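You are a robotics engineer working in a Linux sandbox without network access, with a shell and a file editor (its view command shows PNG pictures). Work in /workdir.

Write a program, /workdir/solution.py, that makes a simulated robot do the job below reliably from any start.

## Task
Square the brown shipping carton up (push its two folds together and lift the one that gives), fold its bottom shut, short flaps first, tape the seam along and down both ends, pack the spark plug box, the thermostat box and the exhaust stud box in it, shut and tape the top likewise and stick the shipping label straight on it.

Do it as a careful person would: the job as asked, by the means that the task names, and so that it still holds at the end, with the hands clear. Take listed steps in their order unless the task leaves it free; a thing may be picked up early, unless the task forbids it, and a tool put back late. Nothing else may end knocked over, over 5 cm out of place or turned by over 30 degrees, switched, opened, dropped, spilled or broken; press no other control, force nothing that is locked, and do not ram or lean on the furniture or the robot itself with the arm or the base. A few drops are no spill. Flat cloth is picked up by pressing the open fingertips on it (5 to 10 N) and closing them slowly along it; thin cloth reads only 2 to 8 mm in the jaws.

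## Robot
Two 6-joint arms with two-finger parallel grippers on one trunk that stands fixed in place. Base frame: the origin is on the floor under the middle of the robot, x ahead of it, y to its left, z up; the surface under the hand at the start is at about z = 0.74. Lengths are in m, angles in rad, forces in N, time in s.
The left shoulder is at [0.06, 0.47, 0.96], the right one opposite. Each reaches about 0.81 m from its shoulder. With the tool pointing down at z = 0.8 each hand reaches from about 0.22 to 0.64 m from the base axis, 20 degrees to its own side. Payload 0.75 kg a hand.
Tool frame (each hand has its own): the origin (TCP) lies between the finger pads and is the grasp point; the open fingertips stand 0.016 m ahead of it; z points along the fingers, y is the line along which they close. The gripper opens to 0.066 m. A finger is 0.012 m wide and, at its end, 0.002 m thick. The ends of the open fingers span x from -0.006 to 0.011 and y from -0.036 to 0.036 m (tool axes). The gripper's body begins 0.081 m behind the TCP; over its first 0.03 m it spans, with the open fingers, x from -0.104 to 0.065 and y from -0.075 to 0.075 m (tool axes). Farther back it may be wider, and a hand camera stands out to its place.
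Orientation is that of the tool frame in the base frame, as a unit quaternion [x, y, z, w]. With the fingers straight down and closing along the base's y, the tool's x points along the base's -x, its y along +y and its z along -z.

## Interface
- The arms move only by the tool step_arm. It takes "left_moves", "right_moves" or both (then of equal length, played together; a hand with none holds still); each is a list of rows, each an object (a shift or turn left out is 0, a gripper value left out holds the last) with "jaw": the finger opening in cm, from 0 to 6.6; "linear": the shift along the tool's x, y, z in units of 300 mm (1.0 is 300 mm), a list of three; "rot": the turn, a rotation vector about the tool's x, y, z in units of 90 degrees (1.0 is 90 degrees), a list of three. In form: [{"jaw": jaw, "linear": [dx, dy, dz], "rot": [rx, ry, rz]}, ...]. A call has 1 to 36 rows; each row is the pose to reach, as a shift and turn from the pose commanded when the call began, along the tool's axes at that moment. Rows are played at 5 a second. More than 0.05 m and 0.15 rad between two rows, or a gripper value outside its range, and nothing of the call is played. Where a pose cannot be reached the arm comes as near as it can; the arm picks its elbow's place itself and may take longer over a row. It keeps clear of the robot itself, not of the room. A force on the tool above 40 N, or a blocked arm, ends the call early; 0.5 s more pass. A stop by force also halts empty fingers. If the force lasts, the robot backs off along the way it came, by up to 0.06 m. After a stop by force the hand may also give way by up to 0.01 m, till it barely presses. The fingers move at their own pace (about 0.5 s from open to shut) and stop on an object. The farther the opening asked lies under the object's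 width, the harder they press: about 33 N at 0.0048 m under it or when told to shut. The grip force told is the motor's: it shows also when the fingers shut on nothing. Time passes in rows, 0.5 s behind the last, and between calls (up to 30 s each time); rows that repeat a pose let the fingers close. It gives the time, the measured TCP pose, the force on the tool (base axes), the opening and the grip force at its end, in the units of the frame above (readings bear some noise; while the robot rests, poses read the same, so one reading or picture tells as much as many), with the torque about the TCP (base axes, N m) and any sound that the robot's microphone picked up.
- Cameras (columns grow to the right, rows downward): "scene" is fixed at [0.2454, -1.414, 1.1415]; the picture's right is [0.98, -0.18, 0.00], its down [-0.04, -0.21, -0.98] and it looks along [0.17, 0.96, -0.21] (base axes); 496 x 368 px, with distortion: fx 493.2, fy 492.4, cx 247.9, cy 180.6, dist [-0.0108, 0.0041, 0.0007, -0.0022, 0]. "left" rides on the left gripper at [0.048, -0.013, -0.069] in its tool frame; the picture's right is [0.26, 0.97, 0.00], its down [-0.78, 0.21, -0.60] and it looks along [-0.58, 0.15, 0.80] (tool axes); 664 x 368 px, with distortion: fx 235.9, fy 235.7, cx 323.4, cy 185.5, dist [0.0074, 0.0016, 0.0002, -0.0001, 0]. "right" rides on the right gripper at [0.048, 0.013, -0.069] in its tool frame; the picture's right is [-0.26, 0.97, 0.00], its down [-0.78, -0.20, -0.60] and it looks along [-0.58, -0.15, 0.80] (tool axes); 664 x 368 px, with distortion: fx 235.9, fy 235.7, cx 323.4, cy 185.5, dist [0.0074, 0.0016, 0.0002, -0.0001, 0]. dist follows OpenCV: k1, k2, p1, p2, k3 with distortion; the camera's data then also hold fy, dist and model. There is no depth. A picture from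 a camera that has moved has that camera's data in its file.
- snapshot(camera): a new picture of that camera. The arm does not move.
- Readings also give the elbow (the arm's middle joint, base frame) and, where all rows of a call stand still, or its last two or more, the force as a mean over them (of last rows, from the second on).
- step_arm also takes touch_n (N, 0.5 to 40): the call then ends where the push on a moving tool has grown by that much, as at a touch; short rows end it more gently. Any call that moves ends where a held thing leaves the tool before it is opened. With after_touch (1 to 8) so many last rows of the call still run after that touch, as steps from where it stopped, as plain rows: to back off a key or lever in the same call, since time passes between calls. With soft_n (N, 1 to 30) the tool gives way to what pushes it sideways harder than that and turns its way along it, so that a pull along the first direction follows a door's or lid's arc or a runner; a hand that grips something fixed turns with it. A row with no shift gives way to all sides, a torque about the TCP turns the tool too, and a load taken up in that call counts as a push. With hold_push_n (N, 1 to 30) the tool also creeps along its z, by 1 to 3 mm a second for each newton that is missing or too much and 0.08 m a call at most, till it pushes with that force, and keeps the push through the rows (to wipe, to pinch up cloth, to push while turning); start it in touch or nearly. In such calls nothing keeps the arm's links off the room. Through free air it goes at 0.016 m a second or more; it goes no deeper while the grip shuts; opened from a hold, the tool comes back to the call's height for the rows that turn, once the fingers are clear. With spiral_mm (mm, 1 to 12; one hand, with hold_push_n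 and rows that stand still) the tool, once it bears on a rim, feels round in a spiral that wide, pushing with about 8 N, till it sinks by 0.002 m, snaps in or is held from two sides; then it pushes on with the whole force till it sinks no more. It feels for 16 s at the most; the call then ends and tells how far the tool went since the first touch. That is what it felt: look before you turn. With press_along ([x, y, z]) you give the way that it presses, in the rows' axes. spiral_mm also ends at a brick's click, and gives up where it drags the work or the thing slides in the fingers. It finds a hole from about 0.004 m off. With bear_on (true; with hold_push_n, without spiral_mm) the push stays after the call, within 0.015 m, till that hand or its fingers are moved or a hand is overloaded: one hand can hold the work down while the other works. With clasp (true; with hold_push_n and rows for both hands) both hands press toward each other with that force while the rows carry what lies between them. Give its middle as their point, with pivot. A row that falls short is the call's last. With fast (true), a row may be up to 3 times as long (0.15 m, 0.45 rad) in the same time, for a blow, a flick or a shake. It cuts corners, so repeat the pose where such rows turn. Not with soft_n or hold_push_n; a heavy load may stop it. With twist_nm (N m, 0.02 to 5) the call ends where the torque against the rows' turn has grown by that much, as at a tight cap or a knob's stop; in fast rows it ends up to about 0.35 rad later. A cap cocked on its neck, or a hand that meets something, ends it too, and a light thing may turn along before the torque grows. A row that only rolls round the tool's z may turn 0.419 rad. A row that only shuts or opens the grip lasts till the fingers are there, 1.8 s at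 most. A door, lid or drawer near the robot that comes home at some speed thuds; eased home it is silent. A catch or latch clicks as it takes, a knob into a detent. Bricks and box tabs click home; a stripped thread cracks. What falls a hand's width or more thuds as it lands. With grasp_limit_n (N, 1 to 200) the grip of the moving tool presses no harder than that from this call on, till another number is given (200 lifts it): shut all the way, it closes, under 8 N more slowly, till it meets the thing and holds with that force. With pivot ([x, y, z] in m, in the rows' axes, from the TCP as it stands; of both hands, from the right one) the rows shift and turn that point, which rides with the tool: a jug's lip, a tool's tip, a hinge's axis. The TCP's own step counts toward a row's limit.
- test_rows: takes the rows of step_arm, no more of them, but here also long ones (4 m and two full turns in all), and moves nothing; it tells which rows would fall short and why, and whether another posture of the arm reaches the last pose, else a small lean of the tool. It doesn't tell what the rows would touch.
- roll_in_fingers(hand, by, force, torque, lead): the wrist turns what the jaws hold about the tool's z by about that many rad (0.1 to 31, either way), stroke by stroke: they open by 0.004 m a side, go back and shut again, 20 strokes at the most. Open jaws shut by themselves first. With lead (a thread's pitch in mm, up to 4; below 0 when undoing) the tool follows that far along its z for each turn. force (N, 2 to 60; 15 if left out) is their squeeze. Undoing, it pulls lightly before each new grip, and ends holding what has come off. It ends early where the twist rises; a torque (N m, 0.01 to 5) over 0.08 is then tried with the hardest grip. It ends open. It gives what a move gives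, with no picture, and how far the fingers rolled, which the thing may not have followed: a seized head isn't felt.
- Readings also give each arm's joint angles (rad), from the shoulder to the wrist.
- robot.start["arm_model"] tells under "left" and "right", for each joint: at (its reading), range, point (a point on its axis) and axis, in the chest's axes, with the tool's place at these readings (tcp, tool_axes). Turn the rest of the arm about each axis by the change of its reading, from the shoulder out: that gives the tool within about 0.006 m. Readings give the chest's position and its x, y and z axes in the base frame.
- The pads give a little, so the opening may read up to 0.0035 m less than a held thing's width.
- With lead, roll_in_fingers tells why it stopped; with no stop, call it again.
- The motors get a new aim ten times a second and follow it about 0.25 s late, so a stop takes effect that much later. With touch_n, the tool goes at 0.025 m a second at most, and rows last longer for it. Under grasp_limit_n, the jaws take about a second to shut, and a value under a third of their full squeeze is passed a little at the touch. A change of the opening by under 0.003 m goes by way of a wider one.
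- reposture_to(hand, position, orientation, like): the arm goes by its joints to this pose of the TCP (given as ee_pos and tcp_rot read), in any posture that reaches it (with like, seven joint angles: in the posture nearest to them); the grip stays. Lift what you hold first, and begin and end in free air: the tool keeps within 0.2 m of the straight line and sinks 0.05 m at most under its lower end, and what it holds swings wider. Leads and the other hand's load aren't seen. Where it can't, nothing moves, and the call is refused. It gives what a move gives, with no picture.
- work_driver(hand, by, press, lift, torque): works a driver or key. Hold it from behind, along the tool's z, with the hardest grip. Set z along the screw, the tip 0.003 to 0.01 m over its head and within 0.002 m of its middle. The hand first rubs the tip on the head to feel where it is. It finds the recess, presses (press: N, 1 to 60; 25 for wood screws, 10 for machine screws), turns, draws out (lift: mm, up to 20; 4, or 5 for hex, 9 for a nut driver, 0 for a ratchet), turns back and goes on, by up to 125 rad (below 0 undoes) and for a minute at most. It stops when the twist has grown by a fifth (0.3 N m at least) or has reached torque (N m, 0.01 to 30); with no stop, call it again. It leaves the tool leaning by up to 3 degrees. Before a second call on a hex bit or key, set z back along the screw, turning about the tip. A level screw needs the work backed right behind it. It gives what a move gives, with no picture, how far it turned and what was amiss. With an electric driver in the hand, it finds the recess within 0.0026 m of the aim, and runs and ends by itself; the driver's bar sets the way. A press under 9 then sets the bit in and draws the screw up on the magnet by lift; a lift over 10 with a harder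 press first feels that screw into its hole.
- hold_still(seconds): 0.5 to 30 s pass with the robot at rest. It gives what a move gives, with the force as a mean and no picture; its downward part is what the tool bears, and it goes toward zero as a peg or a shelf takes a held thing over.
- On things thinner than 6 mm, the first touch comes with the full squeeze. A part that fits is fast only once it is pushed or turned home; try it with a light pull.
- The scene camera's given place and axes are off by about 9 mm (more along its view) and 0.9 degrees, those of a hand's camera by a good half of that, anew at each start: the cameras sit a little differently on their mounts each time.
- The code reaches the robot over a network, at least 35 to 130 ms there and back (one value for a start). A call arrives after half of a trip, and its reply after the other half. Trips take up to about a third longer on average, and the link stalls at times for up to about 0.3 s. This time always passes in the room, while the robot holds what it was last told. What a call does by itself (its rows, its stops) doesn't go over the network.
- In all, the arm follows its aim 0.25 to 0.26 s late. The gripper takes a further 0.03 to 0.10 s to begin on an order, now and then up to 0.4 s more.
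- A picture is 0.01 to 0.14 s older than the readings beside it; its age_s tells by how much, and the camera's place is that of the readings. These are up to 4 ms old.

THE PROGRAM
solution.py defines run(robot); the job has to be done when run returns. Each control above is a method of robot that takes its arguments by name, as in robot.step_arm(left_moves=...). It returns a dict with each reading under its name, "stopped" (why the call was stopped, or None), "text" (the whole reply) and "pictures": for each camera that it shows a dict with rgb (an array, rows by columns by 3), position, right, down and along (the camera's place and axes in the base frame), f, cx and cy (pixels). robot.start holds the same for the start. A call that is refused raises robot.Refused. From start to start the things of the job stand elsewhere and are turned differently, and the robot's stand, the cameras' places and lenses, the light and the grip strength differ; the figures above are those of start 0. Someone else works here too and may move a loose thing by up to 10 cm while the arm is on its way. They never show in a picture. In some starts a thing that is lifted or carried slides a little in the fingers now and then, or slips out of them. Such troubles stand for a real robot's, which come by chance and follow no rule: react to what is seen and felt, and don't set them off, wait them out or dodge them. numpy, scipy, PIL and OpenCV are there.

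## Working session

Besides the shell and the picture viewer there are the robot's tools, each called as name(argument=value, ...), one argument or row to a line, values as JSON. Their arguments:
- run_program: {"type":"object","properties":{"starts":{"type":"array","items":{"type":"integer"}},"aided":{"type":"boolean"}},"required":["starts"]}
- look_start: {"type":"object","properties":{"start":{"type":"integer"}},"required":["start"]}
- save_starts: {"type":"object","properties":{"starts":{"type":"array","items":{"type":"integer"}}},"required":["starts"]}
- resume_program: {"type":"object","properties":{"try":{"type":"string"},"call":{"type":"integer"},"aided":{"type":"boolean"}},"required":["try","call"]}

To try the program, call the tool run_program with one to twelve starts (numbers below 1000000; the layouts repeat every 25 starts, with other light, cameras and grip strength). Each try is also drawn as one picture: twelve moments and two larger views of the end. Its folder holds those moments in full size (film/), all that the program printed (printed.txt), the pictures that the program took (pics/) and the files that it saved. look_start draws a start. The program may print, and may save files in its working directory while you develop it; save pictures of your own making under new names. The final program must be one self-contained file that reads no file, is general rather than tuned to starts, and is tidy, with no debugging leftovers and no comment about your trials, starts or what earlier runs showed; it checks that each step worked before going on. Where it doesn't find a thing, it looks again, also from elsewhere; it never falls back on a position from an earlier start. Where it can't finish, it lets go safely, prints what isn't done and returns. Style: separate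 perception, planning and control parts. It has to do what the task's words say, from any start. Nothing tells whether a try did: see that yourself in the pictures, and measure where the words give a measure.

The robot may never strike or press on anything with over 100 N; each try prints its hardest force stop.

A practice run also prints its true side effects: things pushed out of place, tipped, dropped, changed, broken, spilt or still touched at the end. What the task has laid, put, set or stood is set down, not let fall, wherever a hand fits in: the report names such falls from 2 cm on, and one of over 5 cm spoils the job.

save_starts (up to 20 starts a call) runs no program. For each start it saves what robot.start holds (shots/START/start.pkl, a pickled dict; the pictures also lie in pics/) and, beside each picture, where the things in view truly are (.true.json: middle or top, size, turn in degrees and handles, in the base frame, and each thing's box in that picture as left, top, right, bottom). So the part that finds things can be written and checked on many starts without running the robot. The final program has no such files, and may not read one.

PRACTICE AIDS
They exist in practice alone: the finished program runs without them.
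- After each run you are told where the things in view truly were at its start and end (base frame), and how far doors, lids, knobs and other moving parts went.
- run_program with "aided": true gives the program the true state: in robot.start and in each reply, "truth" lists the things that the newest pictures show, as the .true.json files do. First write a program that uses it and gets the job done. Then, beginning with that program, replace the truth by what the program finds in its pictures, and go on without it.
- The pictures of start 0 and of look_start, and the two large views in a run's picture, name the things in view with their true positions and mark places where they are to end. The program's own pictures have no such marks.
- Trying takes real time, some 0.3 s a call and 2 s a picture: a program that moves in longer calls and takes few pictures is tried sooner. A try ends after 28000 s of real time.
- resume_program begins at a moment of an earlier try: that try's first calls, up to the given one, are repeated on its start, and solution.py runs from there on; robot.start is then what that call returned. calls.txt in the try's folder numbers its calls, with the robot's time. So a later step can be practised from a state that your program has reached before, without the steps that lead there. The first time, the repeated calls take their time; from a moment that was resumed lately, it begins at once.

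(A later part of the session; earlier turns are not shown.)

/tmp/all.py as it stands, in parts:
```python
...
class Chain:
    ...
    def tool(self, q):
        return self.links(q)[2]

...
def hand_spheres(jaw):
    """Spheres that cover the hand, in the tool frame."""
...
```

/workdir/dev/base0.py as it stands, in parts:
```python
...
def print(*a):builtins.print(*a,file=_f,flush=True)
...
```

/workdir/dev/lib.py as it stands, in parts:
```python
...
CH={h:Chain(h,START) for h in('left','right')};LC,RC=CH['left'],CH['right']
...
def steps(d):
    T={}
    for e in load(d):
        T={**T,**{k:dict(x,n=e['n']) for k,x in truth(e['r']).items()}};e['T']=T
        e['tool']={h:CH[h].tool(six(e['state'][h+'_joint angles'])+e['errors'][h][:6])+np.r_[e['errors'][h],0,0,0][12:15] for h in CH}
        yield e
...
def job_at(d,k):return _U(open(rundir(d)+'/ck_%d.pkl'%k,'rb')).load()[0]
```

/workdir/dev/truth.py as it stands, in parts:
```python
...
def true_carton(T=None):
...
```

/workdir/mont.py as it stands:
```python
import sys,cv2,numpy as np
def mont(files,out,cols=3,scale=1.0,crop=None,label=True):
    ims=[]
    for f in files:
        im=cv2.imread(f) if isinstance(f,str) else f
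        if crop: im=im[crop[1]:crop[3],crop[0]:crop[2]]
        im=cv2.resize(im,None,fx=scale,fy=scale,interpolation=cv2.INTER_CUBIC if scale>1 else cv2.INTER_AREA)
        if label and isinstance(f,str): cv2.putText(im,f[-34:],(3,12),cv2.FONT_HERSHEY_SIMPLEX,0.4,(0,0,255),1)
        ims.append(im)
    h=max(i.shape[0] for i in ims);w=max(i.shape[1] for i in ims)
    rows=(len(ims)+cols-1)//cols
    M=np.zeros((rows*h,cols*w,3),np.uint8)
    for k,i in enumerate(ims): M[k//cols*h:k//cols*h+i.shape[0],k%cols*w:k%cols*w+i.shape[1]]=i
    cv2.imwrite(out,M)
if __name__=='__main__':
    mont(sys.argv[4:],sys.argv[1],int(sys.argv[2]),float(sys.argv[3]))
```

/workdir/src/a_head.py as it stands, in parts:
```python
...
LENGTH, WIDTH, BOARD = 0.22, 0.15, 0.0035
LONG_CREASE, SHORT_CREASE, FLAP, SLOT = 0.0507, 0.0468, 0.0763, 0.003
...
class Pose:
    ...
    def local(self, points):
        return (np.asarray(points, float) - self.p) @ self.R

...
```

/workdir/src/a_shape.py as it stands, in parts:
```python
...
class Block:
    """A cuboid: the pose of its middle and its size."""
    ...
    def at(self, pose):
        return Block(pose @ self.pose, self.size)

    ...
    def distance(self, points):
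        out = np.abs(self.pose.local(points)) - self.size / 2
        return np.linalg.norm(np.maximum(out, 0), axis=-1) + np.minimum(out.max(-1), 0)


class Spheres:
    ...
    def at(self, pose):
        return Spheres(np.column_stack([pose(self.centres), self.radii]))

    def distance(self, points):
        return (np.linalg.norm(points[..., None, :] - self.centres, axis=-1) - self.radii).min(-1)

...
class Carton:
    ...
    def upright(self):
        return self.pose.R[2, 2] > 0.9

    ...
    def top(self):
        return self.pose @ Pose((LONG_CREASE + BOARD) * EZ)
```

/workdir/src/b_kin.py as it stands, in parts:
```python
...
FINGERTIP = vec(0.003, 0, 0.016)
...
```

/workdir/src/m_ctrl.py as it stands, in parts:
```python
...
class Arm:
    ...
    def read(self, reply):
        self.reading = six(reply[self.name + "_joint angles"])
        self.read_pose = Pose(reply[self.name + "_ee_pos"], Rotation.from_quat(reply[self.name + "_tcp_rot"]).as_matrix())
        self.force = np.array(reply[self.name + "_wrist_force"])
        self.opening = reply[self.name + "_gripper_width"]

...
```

```bash
cd /workdir; cat src/c_view.py; cat src/i_route.py | head -60; cat src/j_grasp.py; cat dev/lib.py dev/ed.py
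```

```text
# =============================================================================
# Perception: pictures, colours and edges
# =============================================================================

# Log colour ratios (red/green, blue/green) beside the table's: hue, its tolerance, least and most strength.
COLOURS = {"card": (-52, 17, 0.17, 0.43), "tape": (-55, 16, 0.47, 1.6), "red": (-2, 16, 0.45, 2.0),
           "yellow": (-90, 16, 0.45, 2.5), "green": (-158, 22, 0.26, 2.0), "blue": (131, 11, 0.27, 2.0)}
NEUTRAL = vec(-0.04, 0.12)


def square(size):
    return np.ones((size, size), np.uint8)


def opened(mask, size):
    return cv2.morphologyEx(mask.astype(np.uint8), cv2.MORPH_OPEN, square(size)) > 0


def closed(mask, size):
    return cv2.morphologyEx(mask.astype(np.uint8), cv2.MORPH_CLOSE, square(size)) > 0


def grown(mask, size):
    return cv2.dilate(mask.astype(np.uint8), square(size)) > 0


def sample(image, pixels):
    """Interpolated values at pixels (..., 2); 0 outside the picture."""
    grid = np.clip(pixels, -9, 9999).astype(np.float32).reshape(len(pixels), -1, 2)
    values = cv2.remap(np.asarray(image, np.float32), grid, None, cv2.INTER_LINEAR)
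    return values.reshape(pixels.shape[:-1] + image.shape[2:])


class Camera:
    """A hand's camera as it took a picture: its lens, and the joint readings that place it."""

    def __init__(self, picture, chain, reading):
        self.chain, self.reading = chain, reading
        self.focal = vec(picture["f"], picture.get("fy", picture["f"]))
        self.centre = vec(picture["cx"], picture["cy"])
        self.dist = np.array(picture.get("dist", np.zeros(5)), float)
        self.size = vec(*picture["rgb"].shape[1::-1])

    @property
    def pose(self):
        return self.chain.camera(self.reading)

    def project(self, points, pose=None):
        X = (pose or self.pose).local(points)
        depth = np.maximum(X[..., 2], 1e-3)
        x, y = np.clip(X[..., 0] / depth, -30, 30), np.clip(X[..., 1] / depth, -30, 30)
        k1, k2, p1, p2, _ = self.dist
        r = np.minimum(x * x + y * y, 4.0)
        gain = 1 + k1 * r + k2 * r * r + 2 * p1 * y + 2 * p2 * x
        return np.stack([x * gain + p2 * r, y * gain + p1 * r], -1) * self.focal + self.centre

    def rays(self, pixels):
        K = np.array([[self.focal[0], 0, self.centre[0]], [0, self.focal[1], self.centre[1]], [0, 0, 1]])
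        flat = cv2.undistortPoints(np.array(pixels, float).reshape(-1, 1, 2), K, self.dist)[:, 0]
        return np.column_stack([flat, np.ones(len(flat))]) @ self.pose.R.T

    def on_plane(self, pixels, point, normal=EZ):
        rays, eye = self.rays(pixels), self.pose.p
        return eye + rays * ((point - eye) @ normal / (rays @ normal))[:, None]

    def shows(self, pixels, border=3):
        return ((pixels > border) & (pixels < self.size - 1 - border)).all(-1)

    def normals(self, points, tangents, pose=None):
        """Pixels of edge points and the unit normals to the right of the edges' run."""
        pixels = self.project(points, pose)
        run = self.project(points + 1e-3 * tangents, pose) - pixels
        run /= np.linalg.norm(run, axis=1, keepdims=True) + 1e-9
        return pixels, np.column_stack([run[:, 1], -run[:, 0]])


class View(Camera):
    """A picture, with masks of what its colours show."""

    def __init__(self, picture, chain, reading):
        super().__init__(picture, chain, reading)
        self.camera = Camera(picture, chain, reading)
        self.rgb = cv2.GaussianBlur(picture["rgb"].astype(np.float32), (0, 0), 0.7)
        if chain.white is None:
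            chain.white = self._table_colour()

    @property
    def log(self):
        return np.log(self.rgb + 6)

    def covered(self, points):
        """The mask of what a convex set of points covers."""
        mask, points = np.zeros(self.rgb.shape[:2], np.uint8), points[self.pose.local(points)[:, 2] > 0.01]
        if len(points):
            cv2.fillConvexPoly(mask, cv2.convexHull(np.round(self.project(points)).astype(np.int32)), 1)
        return mask > 0

    def _table_colour(self):
        """The colour ratios of the bright surface straight below the camera."""
        x, y = np.meshgrid(np.arange(0.3, 0.62, 0.005), self.pose.p[1] + np.arange(-0.35, 0.35, 0.005))
        pixels = self.project(np.stack([x, y, 0 * x + TABLE], -1))
        values = sample(self.log, pixels)[self.shows(pixels)]
        low, high = np.percentile(values[:, 1], [75, 95])
        red, green, blue = values[(values[:, 1] >= low) & (values[:, 1] <= high)].T
        return vec(np.median(red - green), np.median(blue - green))

    @cached_property
    def chroma(self):
        log = self.log
        return cv2.GaussianBlur(log[..., ::2] - log[..., 1:2] - self.chain.white.astype(np.float32), (0, 0), 0.8)

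    def mask(self, colour):
        hue, tolerance, least, most = COLOURS[colour]
        a, b = np.moveaxis(self.chroma, -1, 0)
        strength = np.hypot(a, b)
        return ((np.abs(wrap(np.arctan2(b, a) - hue * DEG)) < tolerance * DEG) & (strength > least)
                & (strength < most) & (self.rgb.max(2) > 45))

    @cached_property
    def light(self):
        return self.rgb.max(2) / np.percentile(self.rgb[..., 1], 90)

    def tinted(self, tint, within):
        return np.linalg.norm(cv2.GaussianBlur(self.chroma, (0, 0), 1.2) - tint, axis=2) < within

    @cached_property
    def table_mask(self):
        return self.tinted((0, 0), 0.06) & (self.light > 0.55)

    @cached_property
    def white_mask(self):
        return self.tinted(NEUTRAL, 0.065) & (self.light > 0.6)

    @cached_property
    def pale_mask(self):
        """Table, walls and paper: the ground against which things show."""
        return self.tinted(NEUTRAL / 2, 0.15) & (self.light > 0.6)

    @cached_property
    def dark_patches(self):
        """Labels of the wide, dark and colourless patches, and those of them that reach the picture's border."""
        dark = self.tinted(1.3 * NEUTRAL, 0.21) & (self.light < 0.46) | (self.light < 0.15)
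        labels = cv2.connectedComponents(opened(dark, 5).astype(np.uint8))[1]
        return labels, np.setdiff1d(np.concatenate([labels[0], labels[-1], labels[:, 0], labels[:, -1]]), 0)

    @cached_property
    def robot_mask(self):
        return grown(np.isin(*self.dark_patches), 7)


def edge_points(segments, spacing):
    """Points along segments, with the segments' directions."""
    points, tangents = [], []
    for a, b in np.array(segments, float):
        count = max(2, int(np.linalg.norm(b - a) / spacing))
        points.append(a + np.outer((np.arange(count) + 0.5) / count, b - a))
        tangents.append(np.tile(unit(b - a), (count, 1)))
    return np.vstack(points), np.vstack(tangents)


def find_steps(image, pixels, normals, reach):
    """Along each normal, the place within reach where the image rises most, and that rise."""
    spans = (2, 4) if reach < 8 else (4, 8, 12)
    offsets = np.arange(-reach - 3, reach + 3.1, 0.25)
    profile = sample(image, pixels[:, None] + normals[:, None] * offsets[:, None])
    end = len(offsets) - 12
    rise = np.mean([profile[:, 12 + k:end + k] - profile[:, 12 - k:end - k] for k in spans], 0)
    best = (rise * (1 - 0.25 * np.abs(offsets[12:end]) / reach)).argmax(1)
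    return pixels + normals * offsets[12 + best][:, None], rise[np.arange(len(best)), best]


def robust_fit(misfit, start, expected, spread, scale):
    """Parameters that minimise a misfit with outliers, each held near its expected value."""
    def residuals(x):
        e = misfit(x) / scale
        return np.concatenate([np.sign(e) * np.sqrt(np.log1p(e * e)) * 0.5, (x - expected) / spread])
    return least_squares(residuals, start, x_scale=spread, max_nfev=12).x


class TopView:
    """Pictures laid onto a level plane, as a map whose rows run along x and columns along y."""

    def __init__(self, height, cell=0.004, x=(0.1, 0.9), y=(-0.9, 0.7)):
        self.cell = cell
        gx, gy = np.meshgrid(np.arange(*x, cell), np.arange(*y, cell), indexing="ij")
        self.points = np.stack([gx, gy, 0 * gx + TABLE + height], -1)

    def votes(self, views, mask_of):
        """+1 where the views that see a cell all show the mask there, -1 where none does, 0 unseen."""
        total, seen = 0.0, 0.0
        for view in views:
            pixels = view.project(self.points)
            clear = sample(~view.robot_mask, pixels)
            total = total + clear * (2 * sample(mask_of(view), pixels) - 1)
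            seen = seen + clear
        return (total / np.maximum(seen, 1)).astype(np.float32)

    def best(self, votes, weight_of, radius, yaws):
        """The place where a pattern, given as a weight of its own x and y, fits best, and the fit (to 1)."""
        cells = int(radius / self.cell)
        dx, dy = np.mgrid[-cells:cells + 1, -cells:cells + 1] * self.cell
        found = []
        for yaw in yaws:
            c, s = np.cos(yaw), np.sin(yaw)
            pattern = weight_of(c * dx + s * dy, c * dy - s * dx).astype(np.float32)
            fit = cv2.filter2D(votes, -1, pattern / np.abs(pattern).sum(), borderType=cv2.BORDER_CONSTANT)
            at = np.unravel_index(fit.argmax(), fit.shape)
            found.append((float(fit[at]), *self.points[at][:2], yaw))
        fit, *place = max(found)
        return vec(*place), fit


def framed(x, y, half_x, half_y, rim):
    """Weight 1 in a rectangle and -1 in a rim round it."""
    inner = (np.abs(x) < half_x) & (np.abs(y) < half_y)
    return 2.0 * inner - ((np.abs(x) < half_x + rim) & (np.abs(y) < half_y + rim))



# =============================================================================
# Planning: ways through free air
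# =============================================================================

CLEARANCE = 0.03
TABLE_TOP = Block(on_table(0.5, 0, 0, -0.1), (2, 3, 0.2))
ROBOT_STAND = [Block(Pose((-0.03, 0, 0.795)), (0.4, 1.2, 0.07)),
               *(Block(Pose((0.06, y, 0.9)), (0.15, 0.15, 0.16)) for y in (-0.47, 0.47))]
# Where things may be before the table has been looked at.
UNSEEN = [Block(on_table(0.5, 0, 0, 0.05), (2, 3, 0.1)), Block(on_table(0.85, 0, 0, 0.15), (0.4, 3, 0.3))]
JOINT_LEVER = vec(0.45, 0.45, 0.35, 0.15, 0.2, 0.1)


@lru_cache
def hand_spheres(jaw):
    """Spheres that cover the hand, in the tool frame."""
    finger = [(x, jaw / 2 + out, z, radius) for x, out, z, radius in (
        (0.003, 0, 0.012, 0.004), (0.003, 0.001, 0.001, 0.008), (0.002, 0.003, -0.014, 0.012),
        (-0.007, 0.011, -0.035, 0.011), (0.011, 0.011, -0.035, 0.011),
        (-0.015, 0.017, -0.06, 0.013), (0.015, 0.017, -0.06, 0.013))]
    rail = [(x, y, z, 0.012) for x, z in ((-0.018, -0.089), (0.018, -0.089), (-0.018, -0.103), (0.018, -0.103))
            for y in (0.011, 0.039, 0.067)]
    cameras = [(0.05, 0.012, -0.077, 0.016), (-0.09, 0.015, -0.115, 0.018)]
    half = np.array(finger + rail + cameras)
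    return Spheres(half, half * vec(1, -1, 1, 1), [(-0.055, 0, -0.14, 0.02), (-0.085, 0, -0.133, 0.028)],
                   [(0, 0, z, 0.036) for z in (-0.135, -0.168, -0.2)])


def arm_spheres(arm, joints, jaw=None):
    """Spheres that cover the hand, what it holds, and the arm's two long links."""
    elbow, wrist, tool = arm.chain.links(joints)
    links = np.vstack([np.linspace(wrist, elbow, 9)[1:], np.linspace(elbow, arm.chain.shoulder, 9)[1:4]])
    hand = Spheres(hand_spheres(jaw or arm.jaw).rows, arm.load.rows)
    return Spheres(hand.at(tool).rows, np.insert(links, 3, 0.03, axis=1))


class Route:
    """A way through sets of joint angles; calling it gives the angles at a share of the way."""

    def __init__(self, *stops):
        self.stops = np.array(stops)
        self.marks = np.cumsum([0, *np.linalg.norm(np.diff(self.stops, axis=0) * JOINT_LEVER, axis=1) + 1e-9])

    def __call__(self, share):
        return np.array([np.interp(share * self.marks[-1], self.marks, column) for column in self.stops.T])

    def shares(self):
        return np.linspace(0, 1, 3 + int(self.marks[-1] / 0.02))[1:-1]


def detours(chain, start, goal):
    """Joint angles by way of which the arm may get round things."""
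    stops = []
    rest = chain.solve(rest_pose(chain))
    for q in (start, goal, (start + goal) / 2):
        tool = chain.tool(q)
        stops += [chain.solve(tool + lift * EZ - back * tool.R[:, 2], np.sign(q[4])) for lift, back in
                  ((0.05, 0), (0.12, 0), (0.22, 0), (0, 0.05), (0, 0.12), (0.08, 0.08), (0.18, 0.12))]


# =============================================================================
# Planning: taking and setting down the goods
# =============================================================================

GRIP_DEPTH, HOVER = 0.02, 0.055
# Where the goods go, in the order of packing: along and across the carton, and their turn.
PACKING = {"spark plug box": (0, -0.038, 90 * DEG), "exhaust stud box": (0.041, 0.031, 0),
           "thermostat box": (-0.025, 0.032, 0)}


def room(arm, poses, obstacles, jaw=JAW_OPEN, least_ease=-5 * DEG):
    """The arm's smallest gap to the obstacles at these tool poses; -1 if it cannot take them with ease."""
    ease, bend = arm.chain.best_bend(poses, arm.bend)
    if ease < least_ease:
        return -1.0
    return min(arm_spheres(arm, arm.reach(pose, bend), jaw).gaps(obstacles).min() for pose in poses)


class Grasp:
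    """A way to take a box across its x axis. The tool may tilt and shift along the box, and may meet it
    askew or leaning, in which case the closing jaws turn the box their way."""

    def __init__(self, arm, box, half_turn, tilt, shift, askew, lean):
        self.arm, self.box, self.tilt, self.way = arm, box, tilt, (half_turn, tilt, shift, askew, lean)
        point = vec(0, shift * box.size[1], max(0, box.size[2] / 2 - GRIP_DEPTH))
        R = pointing(np.pi / 2 + half_turn, np.pi / 2 - tilt)
        self.hold = tips_at(point, R)
        self.pose = box.pose @ tips_at(point - 0.009 * np.tan(lean) * EX, rot_z(askew) @ rot_y(lean) @ R)

    def adapted(self, box):
        """The same grasp on the box as it is seen now, or None if that is not about where it was."""
        turn = wrap(box.pose.yaw - self.box.pose.yaw, np.pi)
        if (box.size != self.box.size).any() or max(np.linalg.norm(box.pose.p - self.box.pose.p), 0.08 * abs(turn)) > 0.014:
            return None
        return Grasp(self.arm, Block(Pose(box.pose.p, rot_z(turn) @ self.box.pose.R), box.size), *self.way)


def grasps(arms, box, obstacles, plain=False):
    """The grasps that the arms have room for, plainest first."""
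    tilts = vec(0, 10, -10, 20, -20, 27, -27, 34, -34, 42, -42, 50, -50) * DEG
    ways = (product(tilts[:5], [0], [0], [0]) if plain else
            product(tilts, (0, 0.25, -0.25), vec(0, 12, -12, 25, -25) * DEG, vec(0, 10, -10, 20, -20) * DEG))
    for tilt, shift, askew, lean in sorted(ways, key=lambda way: np.abs(way) @ (1, 2, 2, 3)):
        width = box.size[0] / np.cos(askew) / np.cos(lean) + 0.012 * abs(askew) + 0.018 * abs(lean)
        for arm, half_turn in product(arms, (0, np.pi)) if width < JAW_OPEN - 0.0059 else ():
            grasp = Grasp(arm, box, half_turn, tilt, shift, askew, lean)
            if room(arm, [grasp.pose + HOVER * EZ, grasp.pose], obstacles) > 0.007:
                yield grasp


def plan_packing(arms, box, name, carton, obstacles):
    """The grasp and the tool's pose in the carton that leave the hand most room, or None."""
    along, across, turn = PACKING[name]
    options, panels = [], carton.panels()
    for grasp in grasps(arms, box, obstacles, plain=True):
        for half_turn in (0, np.pi):
            foot = carton.pose @ Pose((along, across, -SHORT_CREASE), rot_z(turn + half_turn))
            for lean in np.arange(-20, 21, 5) * DEG:
                low_edge = Pose(EX * np.sign(lean) * box.size[0] / 2)
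                pose = foot @ low_edge @ Pose(R=rot_y(lean)) @ Pose(EZ * box.size[2] / 2 - low_edge.p) @ grasp.hold
                gap = room(grasp.arm, [pose + 0.1 * EZ, pose + 0.05 * EZ, pose], panels, box.size[0] + 0.008)
                if gap > -0.002:
                    options.append((min(gap, 0.015) - 0.03 * abs(lean) - 0.005 * abs(grasp.tilt), grasp, pose))
    return max(options, key=lambda option: option[0])[1:] if options else None
import pickle,glob,sys,os,time
sys.path.insert(0,'/workdir')
from mont import mont
exec(compile(''.join(open(f).read() for f in sorted(glob.glob('/workdir/src/*.py'))),'/workdir/solution.py','exec'))
np.set_printoptions(precision=4,suppress=True,linewidth=220)
def note(*a):print(*a)
START=pickle.load(open('/workdir/shots/0/start.pkl','rb'))
CH={h:Chain(h,START) for h in('left','right')};LC,RC=CH['left'],CH['right']
def rundir(d):return sorted(glob.glob(f'/workdir/runs/{d}*'))[0] if not os.path.isdir(f'/workdir/runs/{d}') else f'/workdir/runs/{d}'
def load(d):return pickle.load(open(rundir(d)+'/log.pkl','rb'))
def truth(r):return {x['name'].replace('brown shipping ','').replace('carton ',''):x for x in r.get('truth',[])}
class Fixed:
    white=None;name='scene'
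    def __init__(s,p):
        U,_,V=np.linalg.svd(np.c_[p['right'],p['down'],p['along']]);s.P=Pose(p['position'],U@V);s.white=vec(0.03,-.15)
    def camera(s,r,e=None):return s.P
def views(d,scene=False):
    L=load(d);ch={h:Chain(h,START) for h in CH};o=[];T={}
    for h in ch:ch[h].errors=np.r_[L[-1]['errors'][h],0,0,0][:15];ch[h].white=L[-1]['white'][h]
    for e in L:
        T={**T,**{k:dict(x,n=e['n']) for k,x in truth(e['r']).items()}}
        for h,p in e['r']['pictures'].items():
            if h=='scene' and not scene:continue
            v=View(p,Fixed(p),None) if h=='scene' else View(p,ch[h],six(e['state'][h+'_joint angles']))
            v.n=e['n'];v.T=T;v.state=e['state'];v.raw=p['rgb'];v.chains=ch;o.append(v)
    return o
def img(v,s=1,g=.8):return cv2.resize((255*(v.raw[...,::-1]/255.)**g).astype(np.uint8),None,fx=s,fy=s,interpolation=cv2.INTER_CUBIC)
def draw(im,v,P,col=(0,0,255),closed=True,pose=None):
    s=im.shape[1]/v.size[0];cv2.polylines(im,[np.round(np.clip((v.project(P,pose)+.5)*s-.5,-1e4,1e4)*16).astype(np.int32)],closed,col,1,cv2.LINE_AA,4)
def drawblock(im,v,b,col=(0,0,255)):
    c=b.corners
    for f in([0,1,3,2],[4,5,7,6],[0,1,5,4],[2,3,7,6]):draw(im,v,c[f],col)
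exec(open('/workdir/dev/truth.py').read())
def feas(ch,poses):
    o=[]
    for b in(1,-1):
        Q=[ch.solve(p,b) for p in poses]
        if any(q is None for q in Q):o.append('%d: fail %s'%(b,''.join('x' if q is None else '.' for q in Q)));continue
        Q=np.array(Q);sp=[np.linalg.norm(ch.links(q)[1]-ch.shoulder) for q in Q]
        o.append('%d: span %.2f-%.2f '%(b,min(sp),max(sp))+' '.join('%d..%d'%(a,c) for a,c in zip(Q.min(0)[3:]/DEG,Q.max(0)[3:]/DEG))+' jump %d'%(np.abs(np.diff(Q,axis=0)).max()/DEG if len(Q)>1 else 0))
    return ' | '.join(o)
def steps(d):
    T={}
    for e in load(d):
        T={**T,**{k:dict(x,n=e['n']) for k,x in truth(e['r']).items()}};e['T']=T
        e['tool']={h:CH[h].tool(six(e['state'][h+'_joint angles'])+e['errors'][h][:6])+np.r_[e['errors'][h],0,0,0][12:15] for h in CH}
        yield e
def crop(v,P,half=.1,size=330,blocks=(),pts=()):
    c=v.project(P);z=v.pose.local(P)[2];s=size/2/(half*v.focal[0]/z);M=np.float32([[s,0,size/2-s*c[0]],[0,s,size/2-s*c[1]]])
    im=cv2.warpAffine(img(v,1,.7),M,(size,size),flags=cv2.INTER_CUBIC)
    f=lambda X:np.round(np.clip(v.project(X)*s+M[:,2],-3e3,3e3)*16).astype(np.int32)
    for b in blocks:
        for k in([0,1,3,2],[4,5,7,6],[0,1,5,4],[2,3,7,6]):cv2.polylines(im,[f(b.corners[k])],True,(0,255,0),1,cv2.LINE_AA,4)
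    for p in pts:cv2.polylines(im,[cv2.convexHull(f(p))],True,(255,0,0),1,cv2.LINE_AA,4)
    return im
def views43(s,true=False):
    V=views('043_start%d'%s);TR={(s,h):x for s,h,x,q in pickle.load(open('/tmp/cal2.pkl','rb'))}
    for c,e in zip(V[0].chains.values(),pickle.load(open('/tmp/cal3.pkl','rb'))[s]):c.errors=TR[s,c.name] if true else e
    return V
def perr(P,Q,per=2*np.pi):return None if P is None else '%d,%d,%.1f'%(*((P.p-Q.p)[:2]*1e3).round(),wrap(P.yaw-Q.yaw,per)/DEG)
def pmap(f,it):
    from multiprocessing import Pool
    cv2.setNumThreads(0);return Pool(2).map(f,it,1)
def true_feeder(T):t=T['label feeder'];return on_table(*t['centre'][:2],(t['yaw']+90)*DEG)
def table_gun(T):g=T['red tape gun'];return on_table(*g['centre'][:2],g['yaw']*DEG,.029)@Pose((.1425,-.053,0))
import json
def start_truth(s):
    T={}
    for f in glob.glob('/workdir/shots/%d/pics/*.true.json'%s):
        j=json.load(open(f));j=j if isinstance(j,list) else next(v for v in j.values() if isinstance(v,list))
        T.update(truth({'truth':j}))
    return T
class _U(pickle.Unpickler):
    def persistent_load(s,i):return None if i=='spy' else globals()[i[2:]]
def job_at(d,k):return _U(open(rundir(d)+'/ck_%d.pkl'%k,'rb')).load()[0]
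def sub(f,*pairs):
    f='/workdir/'+f;s=open(f).read()
    for a,b in zip(pairs[::2],pairs[1::2]):
        assert a in s,(f,a);s=s.replace(a,b)
    open(f,'w').write(s)
def cut(f,a,b,new):
    f='/workdir/'+f;s=open(f).read();i=s.index(a);j=s.index(b,i+1) if b else len(s);open(f,'w').write(s[:i]+new+s[j:])
```

```bash
cd /workdir; ls runs | tail -20; tail -40 runs/047_start2/out.txt | cut -c1-220; cat dev/dry1.py; cat dev/lg.py
```

```text
043_start9
044_start10
045_start22
046_start12
046_start13
046_start14
046_start15
046_start16
046_start17
046_start18
046_start19
046_start20
046_start21
046_start22
046_start23
047_start13
047_start15
047_start19
047_start2
048_start19
[368 620s] carton (371,13,792 -77) t0 sk90 fl 38,86,38,86 err 1,-1,0.4 sk 0 fl 3,4,2,4
[368 620s] DONE fold the long flaps of the top cpu 1
[369 622s] CHECKPOINT 12 622.3
[371 625s] confirm [(0.0)]
[375 630s] clasped -0.002 (372,11,792 -76) t0 sk90 fl 37,86,38,86 l lag 0,-3,1 F -12,16,11 r lag -2,4,1 F -10,-12,7
[376 635s] borne (380,-171,793 -63) t0 sk90 fl 37,86,38,86 l lag 0,-3,2 F -10,19,8 r lag -2,5,0 F -15,-6,2
[380 641s] carton (380,-171,792 -63) t0 sk90 fl 37,86,38,86 err 3,0,0.2 sk 0 fl 4,4,1,4
[382 644s] gun err -1,0,-0.0
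[397 672s] held gun true 3,-5,-2 seen -6,0,-12
[407 686s] roll 100,-50,13 K -11,-2,-2 true 124,-11,-57 read 114,-3,-52 lean 16,-4 F 5,1,-13 fl 89,90
[408 690s] roll 100,-3,13 K -11,-2,-2 true 124,-7,-9 read 114,-1,-4 lean 16,-3 F 6,1,-15 fl 89,89
[409 692s] roll 105,12,15 K -11,-2,-2 true 116,-7,5 read 105,0,11 lean 15,-3 F 1,4,-11 fl 89,89
[410 693s] roll 100,18,15 K -11,-2,-2 true 111,-9,12 read 99,-1,18 lean 16,-3 F 2,2,-14 fl 89,89
[411 694s] roll 90,14,15 K -11,-2,-2 true 102,-6,10 read 92,0,16 lean 16,-3 F 6,-12,-4 fl 89,90
[412 696s] roll 85,-5,15 K -11,-2,-2 true 101,0,9 read 92,11,15 lean 17,-2 F 0,1,16 fl 90,90
[413 700s] roll 10,-6,15 K -11,-2,-2 true 34,-3,9 read 23,8,14 lean 19,-2 F 10,-9,9 fl 90,90
[421 714s] roll -40,-6,28 K -11,-2,-2 true -7,-8,8 read -28,5,9 lean 34,-3 F 12,-7,5 fl 90,90
[422 716s] roll -90,-6,50 K -11,-2,-2 true -57,-10,7 read -80,1,2 lean 57,-3 F 17,-9,3 fl 90,90
[423 719s] roll -115,-6,57 K -11,-2,-2 true -83,-11,8 read -106,1,1 lean 64,-4 F 22,-9,3 fl 90,90
[424 721s] roll -126,0,60 K -11,-2,-2 true -97,-10,9 read -121,1,0 lean 67,-4 F 24,-11,0 fl 90,90
[425 723s] roll -116,-6,63 K -11,-2,-2 true -89,-12,7 read -112,0,-1 lean 70,-4 F 0,1,5 fl 90,90
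[426 724s] roll -106,-12,65 K -11,-2,-2 true -76,-9,8 read -98,2,-1 lean 73,-4 F -6,2,7 fl 90,90
[427 726s] roll -106,-24,65 K -11,-2,-2 true -73,-10,8 read -97,3,-7 lean 76,-4 F -4,1,9 fl 90,90
[428 728s] roll -106,-36,65 K -11,-2,-2 true -69,-11,8 read -98,2,-15 lean 79,-4 F -6,5,9 fl 90,90
[429 729s] roll -106,-48,65 K -11,-2,-2 true -62,-8,7 read -96,4,-31 lean 82,-4 F 20,-12,7 fl 90,90
[430 731s] roll -106,-60,65 K -11,-2,-2 true -60,-13,8 read -94,2,-38 lean 84,-5 F -5,4,10 fl 90,90
[431 733s] roll -106,-46,58 K -11,-2,-2 true -58,-18,9 read -101,-1,-32 lean 75,-6 F -22,10,-7 fl 90,90
[432 736s] roll -106,-50,50 K -11,-2,-2 true -50,-15,9 read -98,3,-28 lean 68,-6 F -20,11,-1 fl 90,90
[433 739s] roll -106,-53,42 K -11,-2,-2 true -45,-11,7 read -96,6,-24 lean 61,-5 F -18,10,5 fl 90,90
[434 742s] roll -160,-50,42 K -11,-2,-2 true -86,-16,8 read -143,5,-34 lean 66,-6 F 21,-10,6 fl 90,90
[437 753s] !! heard snap
[440 766s] gun down [0.001 -0.003 0.001] (376,-162,792 -63) t0 sk90 fl 90,90,90,90 l lag 4,-3,4 F 8,-2,2 r lag -1,3,0 F -9,4,6
[445 773s] carton (376,-162,792 -63) t0 sk90 fl 90,90,90,90 err 2,0,-0.1 sk 0 fl 0,0,0,0
[448 776s] TAPE 1.0 [(0.064), 0.0]
[448 776s] DONE tape the seam of the top cpu 3
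[449 777s] CHECKPOINT 13 777.1
[453 782s] label (627,85,815 24) tilt 0 err 0,3,-1.4
[481 844s] label (322,-126,845 -67) tilt 0 err 16,-36,-0.8 on carton -16,-35,-1 2
[482 848s] DONE stick the label on cpu 1
[482 848s] CHECKPOINT 14 848.2
exec(open('/workdir/dev/lib.py').read())
import traceback
def probe(*a):pass
def where(): return '<'.join('%s:%d'%(f.name,f.lineno) for f in traceback.extract_tb(sys.exc_info()[2])[:0:-1])
def job(s):
    global note
    out=[];note=lambda *a:out.append(' '.join(map(str,a))) if a[0]!='TAPE' else 0
    W=pickle.load(open('/workdir/worlds/%d.pkl'%s,'rb'))
    class Fake:
        Refused=RuntimeError;start=START;t=0;n=0;p=0;hops=0
        def step_arm(s,**k):
            r={k:v for k,v in START.items() if 'reach' not in k};s.t+=.6+.2*len(k.get('left_moves',[]));s.n+=1;r['stopped']=None;r['heard']='snap'
            for a in J.arms:
                r[a.name+'_joint angles']=list(np.insert(a.goal,2,0));w=0;tip=a.aim(FINGERTIP)
                r[a.name+'_ee_pos']=a.aim.p;r[a.name+'_tcp_rot']=Rotation.from_matrix(a.aim.R).as_quat()
                for b in J.world.goods.values():
                    if b.distance(tip)<0:w=b.size[0]
                if J.world.gun and GUN.at(J.world.gun).distance(tip)<.01:w=.022
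                if a.jaw==0 and 0<a.opening<.06 and not w and getattr(a,'held',0):w=a.opening
                if a.jaw==0 and not w and J.world.carton and J.world.carton.panels()[6].distance(tip)<.03 and not J.world.carton.upright:w=.003
                a.held=w if a.jaw==0 else 0
                r[a.name+'_gripper_width']=max(a.jaw,w)
            return r
        def reposture_to(s,**k):s.hops+=1;s.t+=2;return s.step_arm()
    R=Fake();J=Job(R);L=J.lookout;w=J.world
    def look(arm):J.pilot.play();R.p+=1
    J.pilot.look=look
    def survey():w.__dict__.update({k:v for k,v in W.__dict__.items()});L.calibration=Calibration([]);L.calibration.places.append(vec(*W.flat.p[:2],W.flat.yaw));L.calibration.relocate=lambda v:True
    L.survey=survey
    G=globals();G['track_carton']=lambda v,g,gun:g[0];G['carton_silhouettes']=lambda *a:[];G['track_gun']=lambda v,e:e;G['measure_tape']=lambda *a:(1,[.05,.05])
    G['find_goods']=lambda name,views,table,floor=0:w.goods.get(name) if not floor else Block(w.carton.pose,GOODS[name][1]);G['find_gun']=lambda v,table:w.gun;G['find_feeder']=lambda v,table:w.feeder;G['find_label']=lambda v,expected:expected
    G['flap_angle']=lambda *a:np.pi/2
    def clasp(plan,sq):
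        J.pilot.move({a:plan.clasp(a,0,.012) for a in J.arms});J.pilot.move({a:plan.clasp(a,0,-.004) for a in J.arms});return -.004
    J.pilot.clasp=clasp
    exec(open('/workdir/dev/dry_patch.py').read(),{**G,**locals()})
    t0=time.time();ts=[]
    try:
        for k,(what,step) in enumerate(J.steps()):J.insist(step,1);ts.append(round(R.t))
    except Exception as e:out.append('END %d %s %r'%(k,where(),e))
    return '%d: %s calls %d pics %d hops %d cpu %d %s'%(s,np.diff([0]+ts).tolist(),R.n,R.p,R.hops,time.time()-t0,'\n     '.join(out[-1:]))
print(*pmap(job,list(map(int,sys.argv[1:])) or sorted(int(f[:-4]) for f in os.listdir('/workdir/worlds'))),sep='\n')
import sys,glob,pickle,numpy as np
np.set_printoptions(suppress=True,linewidth=200)
d=sorted(glob.glob('/workdir/runs/'+(sys.argv[1] if sys.argv[1]!='-' else '')+'*'))[-1]
a,b=int(sys.argv[2]),int(sys.argv[3])
for e in pickle.load(open(d+'/log.pkl','rb')):
    if a<=e['n']<=b and e['kind']!='snapshot':
        s=e['state']
        print(e['n'],e['kind'][:4],len(e['args'].get('left_moves',[])),*[x for n in (sys.argv[4:] or ('left','right')) for x in(n[0],np.degrees(np.delete(s[n+'_joint angles'],2)).round().astype(int),np.round(s[n+'_wrist_force']).astype(int),((np.delete(s[n+'_joint angles'],2)+e['errors'][n][:6]-e['aim'][n])*1e3).round().astype(int))])
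```

```bash
cd /workdir; export OMP_NUM_THREADS=1; cat > /tmp/a.py <<'E'
exec(open('/workdir/dev/lib.py').read())
J=job_at('047_start2',13)
W=J.world
S=list(steps('047_start2'))
for e in S:
    if e['n']<453 or e['kind']=='snapshot':continue
    K=upright(true_carton(e['T']));t=e['T']['shipping label']
    o=[]
    for h in CH:
        P=e['tool'][h];A=CH[h].tool(e['aim'][h])
        hs=hand_spheres(max(.002,e['state'][h+'_gripper_width'])).at(P)
        g=Block(K.pose,(LENGTH+.007,WIDTH+.007,2*LONG_CREASE+.007)).distance(hs.centres)-hs.radii
        o.append('%s tip %s aim %s F %s gap %d@%d'%(h[0],(K.top.local(P(FINGERTIP))*1e3).round().astype(int),(K.top.local(A(FINGERTIP))*1e3).round().astype(int),np.round(e['state'][h+'_wrist_force']).astype(int),g.min()*1e3,g.argmin()))
    print(e['n'],*o,'L',(K.top.local(t['centre'])*1e3).round().astype(int),t['tilt'],t['n']==e['n'])
E
python3 /tmp/a.py | sed 's/  */ /g'
```

```text
454 l tip [-141 269 -23] aim [-140 268 -22] F [-7 8 8] gap 90@19 r tip [ 215 -165 201] aim [ 214 -166 197] F [13 3 5] gap 226@0 L [-105 336 -32] 0 True
455 l tip [-140 269 -24] aim [-140 268 -22] F [-6 9 8] gap 90@19 r tip [ 216 -165 200] aim [ 214 -166 197] F [-10 -4 -9] gap 225@0 L [-105 336 -32] 0 True
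456 l tip [-140 269 -24] aim [-140 268 -22] F [-6 9 8] gap 90@19 r tip [ 216 -165 199] aim [ 214 -166 197] F [-8 -2 -4] gap 224@0 L [-105 336 -32] 0 True
458 l tip [-107 298 -35] aim [-110 301 -32] F [-11 10 7] gap 105@19 r tip [ 215 -163 201] aim [ 214 -165 198] F [-7 -2 -3] gap 225@0 L [-105 336 -34] 0 True
459 l tip [-108 300 -36] aim [-110 301 -32] F [ 9 -9 -10] gap 107@19 r tip [ 215 -163 201] aim [ 214 -165 198] F [-7 -4 -4] gap 225@0 L [-105 336 -34] 0 True
460 l tip [-113 304 -38] aim [-110 301 -32] F [ 10 -12 -12] gap 111@19 r tip [ 216 -163 199] aim [ 214 -165 198] F [-11 -3 -10] gap 224@0 L [-105 336 -34] 0 True
461 l tip [-109 301 -32] aim [-110 301 -32] F [ 1 1 -8] gap 109@19 r tip [ 216 -163 200] aim [ 214 -165 198] F [-10 -3 -9] gap 224@0 L [-105 336 -34] 0 True
462 l tip [-108 302 -27] aim [-110 301 -32] F [-1 2 -6] gap 109@19 r tip [ 215 -163 200] aim [ 214 -165 198] F [-9 -2 -8] gap 224@0 L [-104 337 -28] 7 True
463 l tip [-117 198 20] aim [-119 197 20] F [ 9 -11 -11] gap 32@19 r tip [ 216 -163 200] aim [ 214 -167 197] F [-6 -1 -5] gap 224@0 L [-116 230 5] 24 True
465 l tip [-193 83 185] aim [-21 -38 89] F [ 0 -2 6] gap 201@0 r tip [160 -87 136] aim [109 -39 84] F [-14 -3 -4] gap 145@0 L [-180 66 155] 101 True
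466 l tip [-24 -33 82] aim [-21 -38 89] F [0 0 4] gap 46@9 r tip [111 -36 82] aim [108 -39 84] F [-13 -5 0] gap 81@21 L [ 8 -31 64] 31 True
467 l tip [-22 -35 84] aim [-21 -38 89] F [-10 14 4] gap 47@9 r tip [112 -35 85] aim [108 -39 84] F [15 6 -1] gap 84@21 L [ 11 -34 67] 30 True
468 l tip [-21 -37 86] aim [-21 -38 89] F [-10 15 2] gap 48@9 r tip [112 -36 87] aim [108 -39 84] F [16 5 -1] gap 86@0 L [ 12 -35 69] 30 True
469 l tip [-21 -37 86] aim [-21 -38 89] F [-9 15 2] gap 48@9 r tip [110 -39 84] aim [108 -39 84] F [5 1 6] gap 83@21 L [ 12 -35 69] 30 True
472 l tip [-27 -37 41] aim [-34 -38 11] F [ 5 -6 18] gap -1@9 r tip [110 -40 83] aim [108 -39 84] F [3 0 5] gap 82@21 L [ 7 -35 25] 27 True
473 l tip [-27 -37 41] aim [-34 -38 11] F [ 4 -6 18] gap 0@9 r tip [ 35 -38 19] aim [ 33 -39 19] F [4 0 6] gap 18@21 L [ 6 -35 25] 29 True
474 l tip [-27 -38 40] aim [-34 -38 11] F [ 4 -6 16] gap -1@9 r tip [ 33 -35 8] aim [ 34 -39 1] F [ 1 0 13] gap 7@0 L [ 4 -36 24] 51 True
475 l tip [-27 -37 41] aim [-34 -38 12] F [ 4 -4 18] gap -1@9 r tip [ 17 -34 7] aim [ 9 -38 1] F [-4 -9 12] gap 6@0 L [ -3 -35 25] 79 True
476 l tip [-30 -39 40] aim [-34 -38 16] F [ 5 -9 2] gap 0@9 r tip [ 9 -36 3] aim [ 9 -39 1] F [-5 -2 5] gap 2@21 L [ -2 -36 23] 55 True
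477 l tip [-126 -40 43] aim [-129 -38 43] F [ 9 -13 -7] gap 40@0 r tip [ 9 -36 3] aim [ 9 -38 1] F [-4 -1 7] gap 2@21 L [-15 -35 -1] 2 True
478 l tip [-86 -51 43] aim [-87 -50 43] F [ 8 -10 -8] gap 35@2 r tip [ 2 -36 3] aim [ -4 -41 1] F [ -9 -13 6] gap 2@21 L [-16 -35 -1] 0 True
479 l tip [-86 -51 44] aim [-87 -50 43] F [ 7 -10 -7] gap 35@2 r tip [151 -24 87] aim [149 -26 84] F [-6 -1 -7] gap 93@21 L [-16 -35 -1] 0 True
480 l tip [-86 -50 44] aim [-87 -50 43] F [ 7 -9 -6] gap 36@2 r tip [ 49 -70 119] aim [ 44 -69 121] F [8 9 0] gap 119@21 L [-16 -35 -1] 0 True
482 l tip [-533 172 198] aim [-531 171 201] F [11 -2 3] gap 463@30 r tip [ 267 -141 197] aim [ 268 -144 196] F [13 4 5] gap 237@0 L [-16 -35 -1] 0 True
```

```bash
cd /workdir; export OMP_NUM_THREADS=1; ls worlds shots | tr '\n' ' '; echo; grep -h confirm runs/04[4-8]*/out.txt | sed 's/.*confirm//' | sort | uniq -c | sort -k2 | tail -12; grep -c TROUBLE runs/04[4-8]*/out.txt | tr '\n' ' '; grep -h TROUBLE runs/04[4-8]*/out.txt | cut -c1-170; sed -n 60,120p src/i_route.py
```

```text
shots: 0 1 10 11 12 13 14 15 16 17 18 19 2 20 21 22 23 24 3 4 5 6 7 8 9  worlds: 0.pkl 1.pkl 10.pkl 11.pkl 2.pkl 3.pkl 4.pkl 5.pkl 6.pkl 7.pkl 8.pkl 9.pkl 
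      2  [(0.01)]
      5  [(0.02)]
      2  [(0.03)]
      1  [(0.04)]
      1  [(0.05)]
      3  [(0.06)]
      1  [(0.07)]
      1  [(0.09)]
      1  [(0.1)]
      1  [(0.11)]
      1  [(0.14)]
      1  [(0.16)]
runs/046_start12/out.txt:5 runs/046_start13/out.txt:1 runs/046_start14/out.txt:0 runs/046_start15/out.txt:4 runs/046_start16/out.txt:1 runs/046_start17/out.txt:1 runs/046_start18/out.txt:1 runs/046_start19/out.txt:4 runs/046_start20/out.txt:1 runs/046_start21/out.txt:1 runs/046_start22/out.txt:0 runs/046_start23/out.txt:0 runs/047_start13/out.txt:5 runs/047_start15/out.txt:4 runs/047_start19/out.txt:4 runs/047_start2/out.txt:1 runs/048_start19/out.txt:0 [135 259s] TROUBLE stopped in row 5 (left hand): the held thing left the tool; the commanded pose is now the measured one play:1949<grip:1982<stand_up:2334
[188 346s] TROUBLE the carton is not between the hands clasp:2028<bear:2350<bring_to:2368<fold_short_flaps:2393
[202 363s] TROUBLE the carton is not between the hands clasp:2028<bear:2350<bring_to:2368<fold_short_flaps:2393
[215 379s] TROUBLE the carton is not between the hands clasp:2028<bear:2350<bring_to:2368<fold_short_flaps:2393
[227 394s] TROUBLE the carton is not between the hands clasp:2028<bear:2350<bring_to:2368<fold_short_flaps:2393
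[113 198s] TROUBLE stopped in row 5 (left hand): the held thing left the tool; the commanded pose is now the measured one play:1949<grip:1982<stand_up:2334
[40 80s] TROUBLE the thermostat box has been moved take:2252<clear_table:2238<place_flat_carton:2276<square_up:2298
[113 210s] TROUBLE stopped in row 5 (right hand): the force on the tool passed its limit at 42 N (the readings are from after the stop); the commanded pose is now the mea
[146 279s] TROUBLE the carton has not stayed open square_up:2324
[160 305s] TROUBLE stopped in row 3 (left hand): the force on the tool passed its limit at 40 N (the readings are from after the stop); the commanded pose is now the meas
[122 233s] TROUBLE stopped in row 5 (left hand): the held thing left the tool; the commanded pose is now the measured one play:1949<grip:1982<stand_up:2334
[122 220s] TROUBLE stopped in row 5 (left hand): the held thing left the tool; the commanded pose is now the measured one play:1949<grip:1982<stand_up:2334
[115 201s] TROUBLE stopped in row 5 (left hand): the held thing left the tool; the commanded pose is now the measured one play:1949<grip:1982<stand_up:2334
[91 164s] TROUBLE stopped in row 4 (right hand): the force on the tool passed its limit at 42 N (the readings are from after the stop); the commanded pose is now the meas
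[106 183s] TROUBLE stopped in row 3 (right hand): the force on the tool passed its limit at 47 N (the readings are from after the stop); the commanded pose is now the mea
[120 201s] TROUBLE stopped in row 4 (right hand): the force on the tool passed its limit at 46 N (the readings are from after the stop); the commanded pose is now the mea
[132 224s] TROUBLE stopped in row 4 (right hand): the force on the tool passed its limit at 44 N (the readings are from after the stop); the commanded pose is now the mea
[142 254s] TROUBLE stopped in row 5 (left hand): the held thing left the tool; the commanded pose is now the measured one play:1949<grip:1982<stand_up:2334
[139 263s] TROUBLE stopped in row 5 (left hand): the held thing left the tool; the commanded pose is now the measured one play:1949<grip:1982<stand_up:2334
[43 76s] TROUBLE the left hand has lost its hold play:1973<move:1977<take:2292<clear_table:2274<place_flat_carton:2308<square_up:2331
[237 427s] TROUBLE the right arm cannot work at [0.459 -0.05 0.913] ready_for:1883<go:2028<begin:2034<bring_to:2406<turn_over:2413
[242 433s] TROUBLE the right arm cannot work at [0.47 -0.04 0.913] ready_for:1883<go:2028<begin:2034<bring_to:2406<turn_over:2413
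[247 439s] TROUBLE the right arm cannot work at [0.462 -0.049 0.913] ready_for:1883<go:2028<begin:2034<bring_to:2406<turn_over:2413
[252 444s] TROUBLE the right arm cannot work at [0.461 -0.051 0.913] ready_for:1883<go:2028<begin:2034<bring_to:2406<turn_over:2413
[133 247s] TROUBLE the carton does not stand stand_up:2378
[143 267s] TROUBLE the fingers missed the flap seize:2013<stand_up:2368
[153 286s] TROUBLE the fingers missed the flap seize:2013<stand_up:2368
[163 304s] TROUBLE the fingers missed the flap seize:2013<stand_up:2368
[393 678s] TROUBLE stopped in row 7 (right hand): the force on the tool passed its limit at 40 N (the readings are from after the stop); the commanded pose is now the mea
[404 695s] TROUBLE stopped in row 7 (right hand): the force on the tool passed its limit at 40 N (the readings are from after the stop); the commanded pose is now the mea
[415 712s] TROUBLE stopped in row 7 (right hand): the force on the tool passed its limit at 40 N (the readings are from after the stop); the commanded pose is now the mea
[420 718s] TROUBLE the right arm cannot work at [0.487 -0.118 0.84 ] ready_for:1883<go:2028<begin:2034<bring_to:2406<fold_long_flaps:2444
[319 541s] TROUBLE the thermostat box has been moved take:2288<pack:2474
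                  ((0.05, 0), (0.12, 0), (0.22, 0), (0, 0.05), (0, 0.12), (0.08, 0.08), (0.18, 0.12))]
        stops += [q - vec(0, 0.35, 0, 0, 0, 0), q - vec(0, 0.7, -0.3, 0, 0, 0), np.concatenate([rest[:3], q[3:]])]
    stops = np.array([q for q in stops if q is not None])
    scatter = np.random.default_rng(0).normal(size=(2,) + stops.shape) * 0.35 - vec(0, 0.15, 0, 0, 0, 0)
    stops = np.clip(np.vstack([stops, *(stops + scatter)]), chain.low, chain.high)
    outward = [chain.mirror @ (chain.links(q)[1] - chain.shoulder) @ direction(q[0]) for q in stops]
    return stops[(np.abs(stops[:, 4]) > 0.15) & (stops[:, 2] > 0.7) & (np.array(outward) > 0.1)]


def find_route(arm, goal, obstacles):
    """The shortest Route to the goal that keeps clear of the obstacles, or None."""
    ends = [(spheres, spheres.gaps(obstacles)) for spheres in (arm_spheres(arm, q) for q in (arm.joints, goal))]

    def clear(q):
        spheres = arm_spheres(arm, q)
        needed = [gaps - 0.004 + 0.12 * np.linalg.norm(spheres.centres - end.centres, axis=1).max() for end, gaps in ends]
        return (spheres.gaps(obstacles) > np.minimum(np.min(needed, 0), CLEARANCE)).all()

    def passable(*stops):
        leg = Route(*stops)
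        return all(clear(leg(share)) for share in leg.shares())

    if passable(arm.joints, goal):
        return Route(arm.joints, goal)
    stops = np.array([arm.joints, goal] + [q for q in detours(arm.chain, arm.joints, goal) if clear(q)])
    cost = np.linalg.norm((stops[:, None] - stops) * JOINT_LEVER, axis=2) + 0.08
    proven = set()
    for _ in range(1500):
        onward, legs = dijkstra(cost, indices=1, return_predecessors=True)[1], [(0, 0)]
        if onward[0] < 0:
            break
        while legs[-1][1] != 1:
            legs.append((legs[-1][1], onward[legs[-1][1]]))
        for a, b in legs[1:]:
            if (a, b) not in proven and not passable(stops[a], stops[b]):
                cost[a, b] = cost[b, a] = np.inf
                break
            proven.add((a, b))
        else:
            return Route(*[stops[b] for _, b in legs])
    return None


def plan_routes(arms, goals, obstacles):
    """Routes to the goals, {arm: joint angles}, as a list of stages in each of which the arms move together."""
    for order in (arms, arms[::-1]):
        routes, place = {}, {arm: arm.joints for arm in arms}
        for arm, other in (order, order[::-1]):
            if arm in goals:
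                routes[arm] = find_route(arm, goals[arm], obstacles + [arm_spheres(other, place[other])])
                place[arm] = goals[arm]
        if all(routes.values()):
            if len(routes) == 2:
                pairs = ([arm_spheres(arm, routes[arm](share)) for arm in arms] for share in np.linspace(0.1, 0.9, 25))
                if all(one.gaps([other])[0] > CLEARANCE for one, other in pairs):
                    return [routes]
            return [{arm: route} for arm, route in routes.items()]
    raise Failure("no free way for the arms")
```

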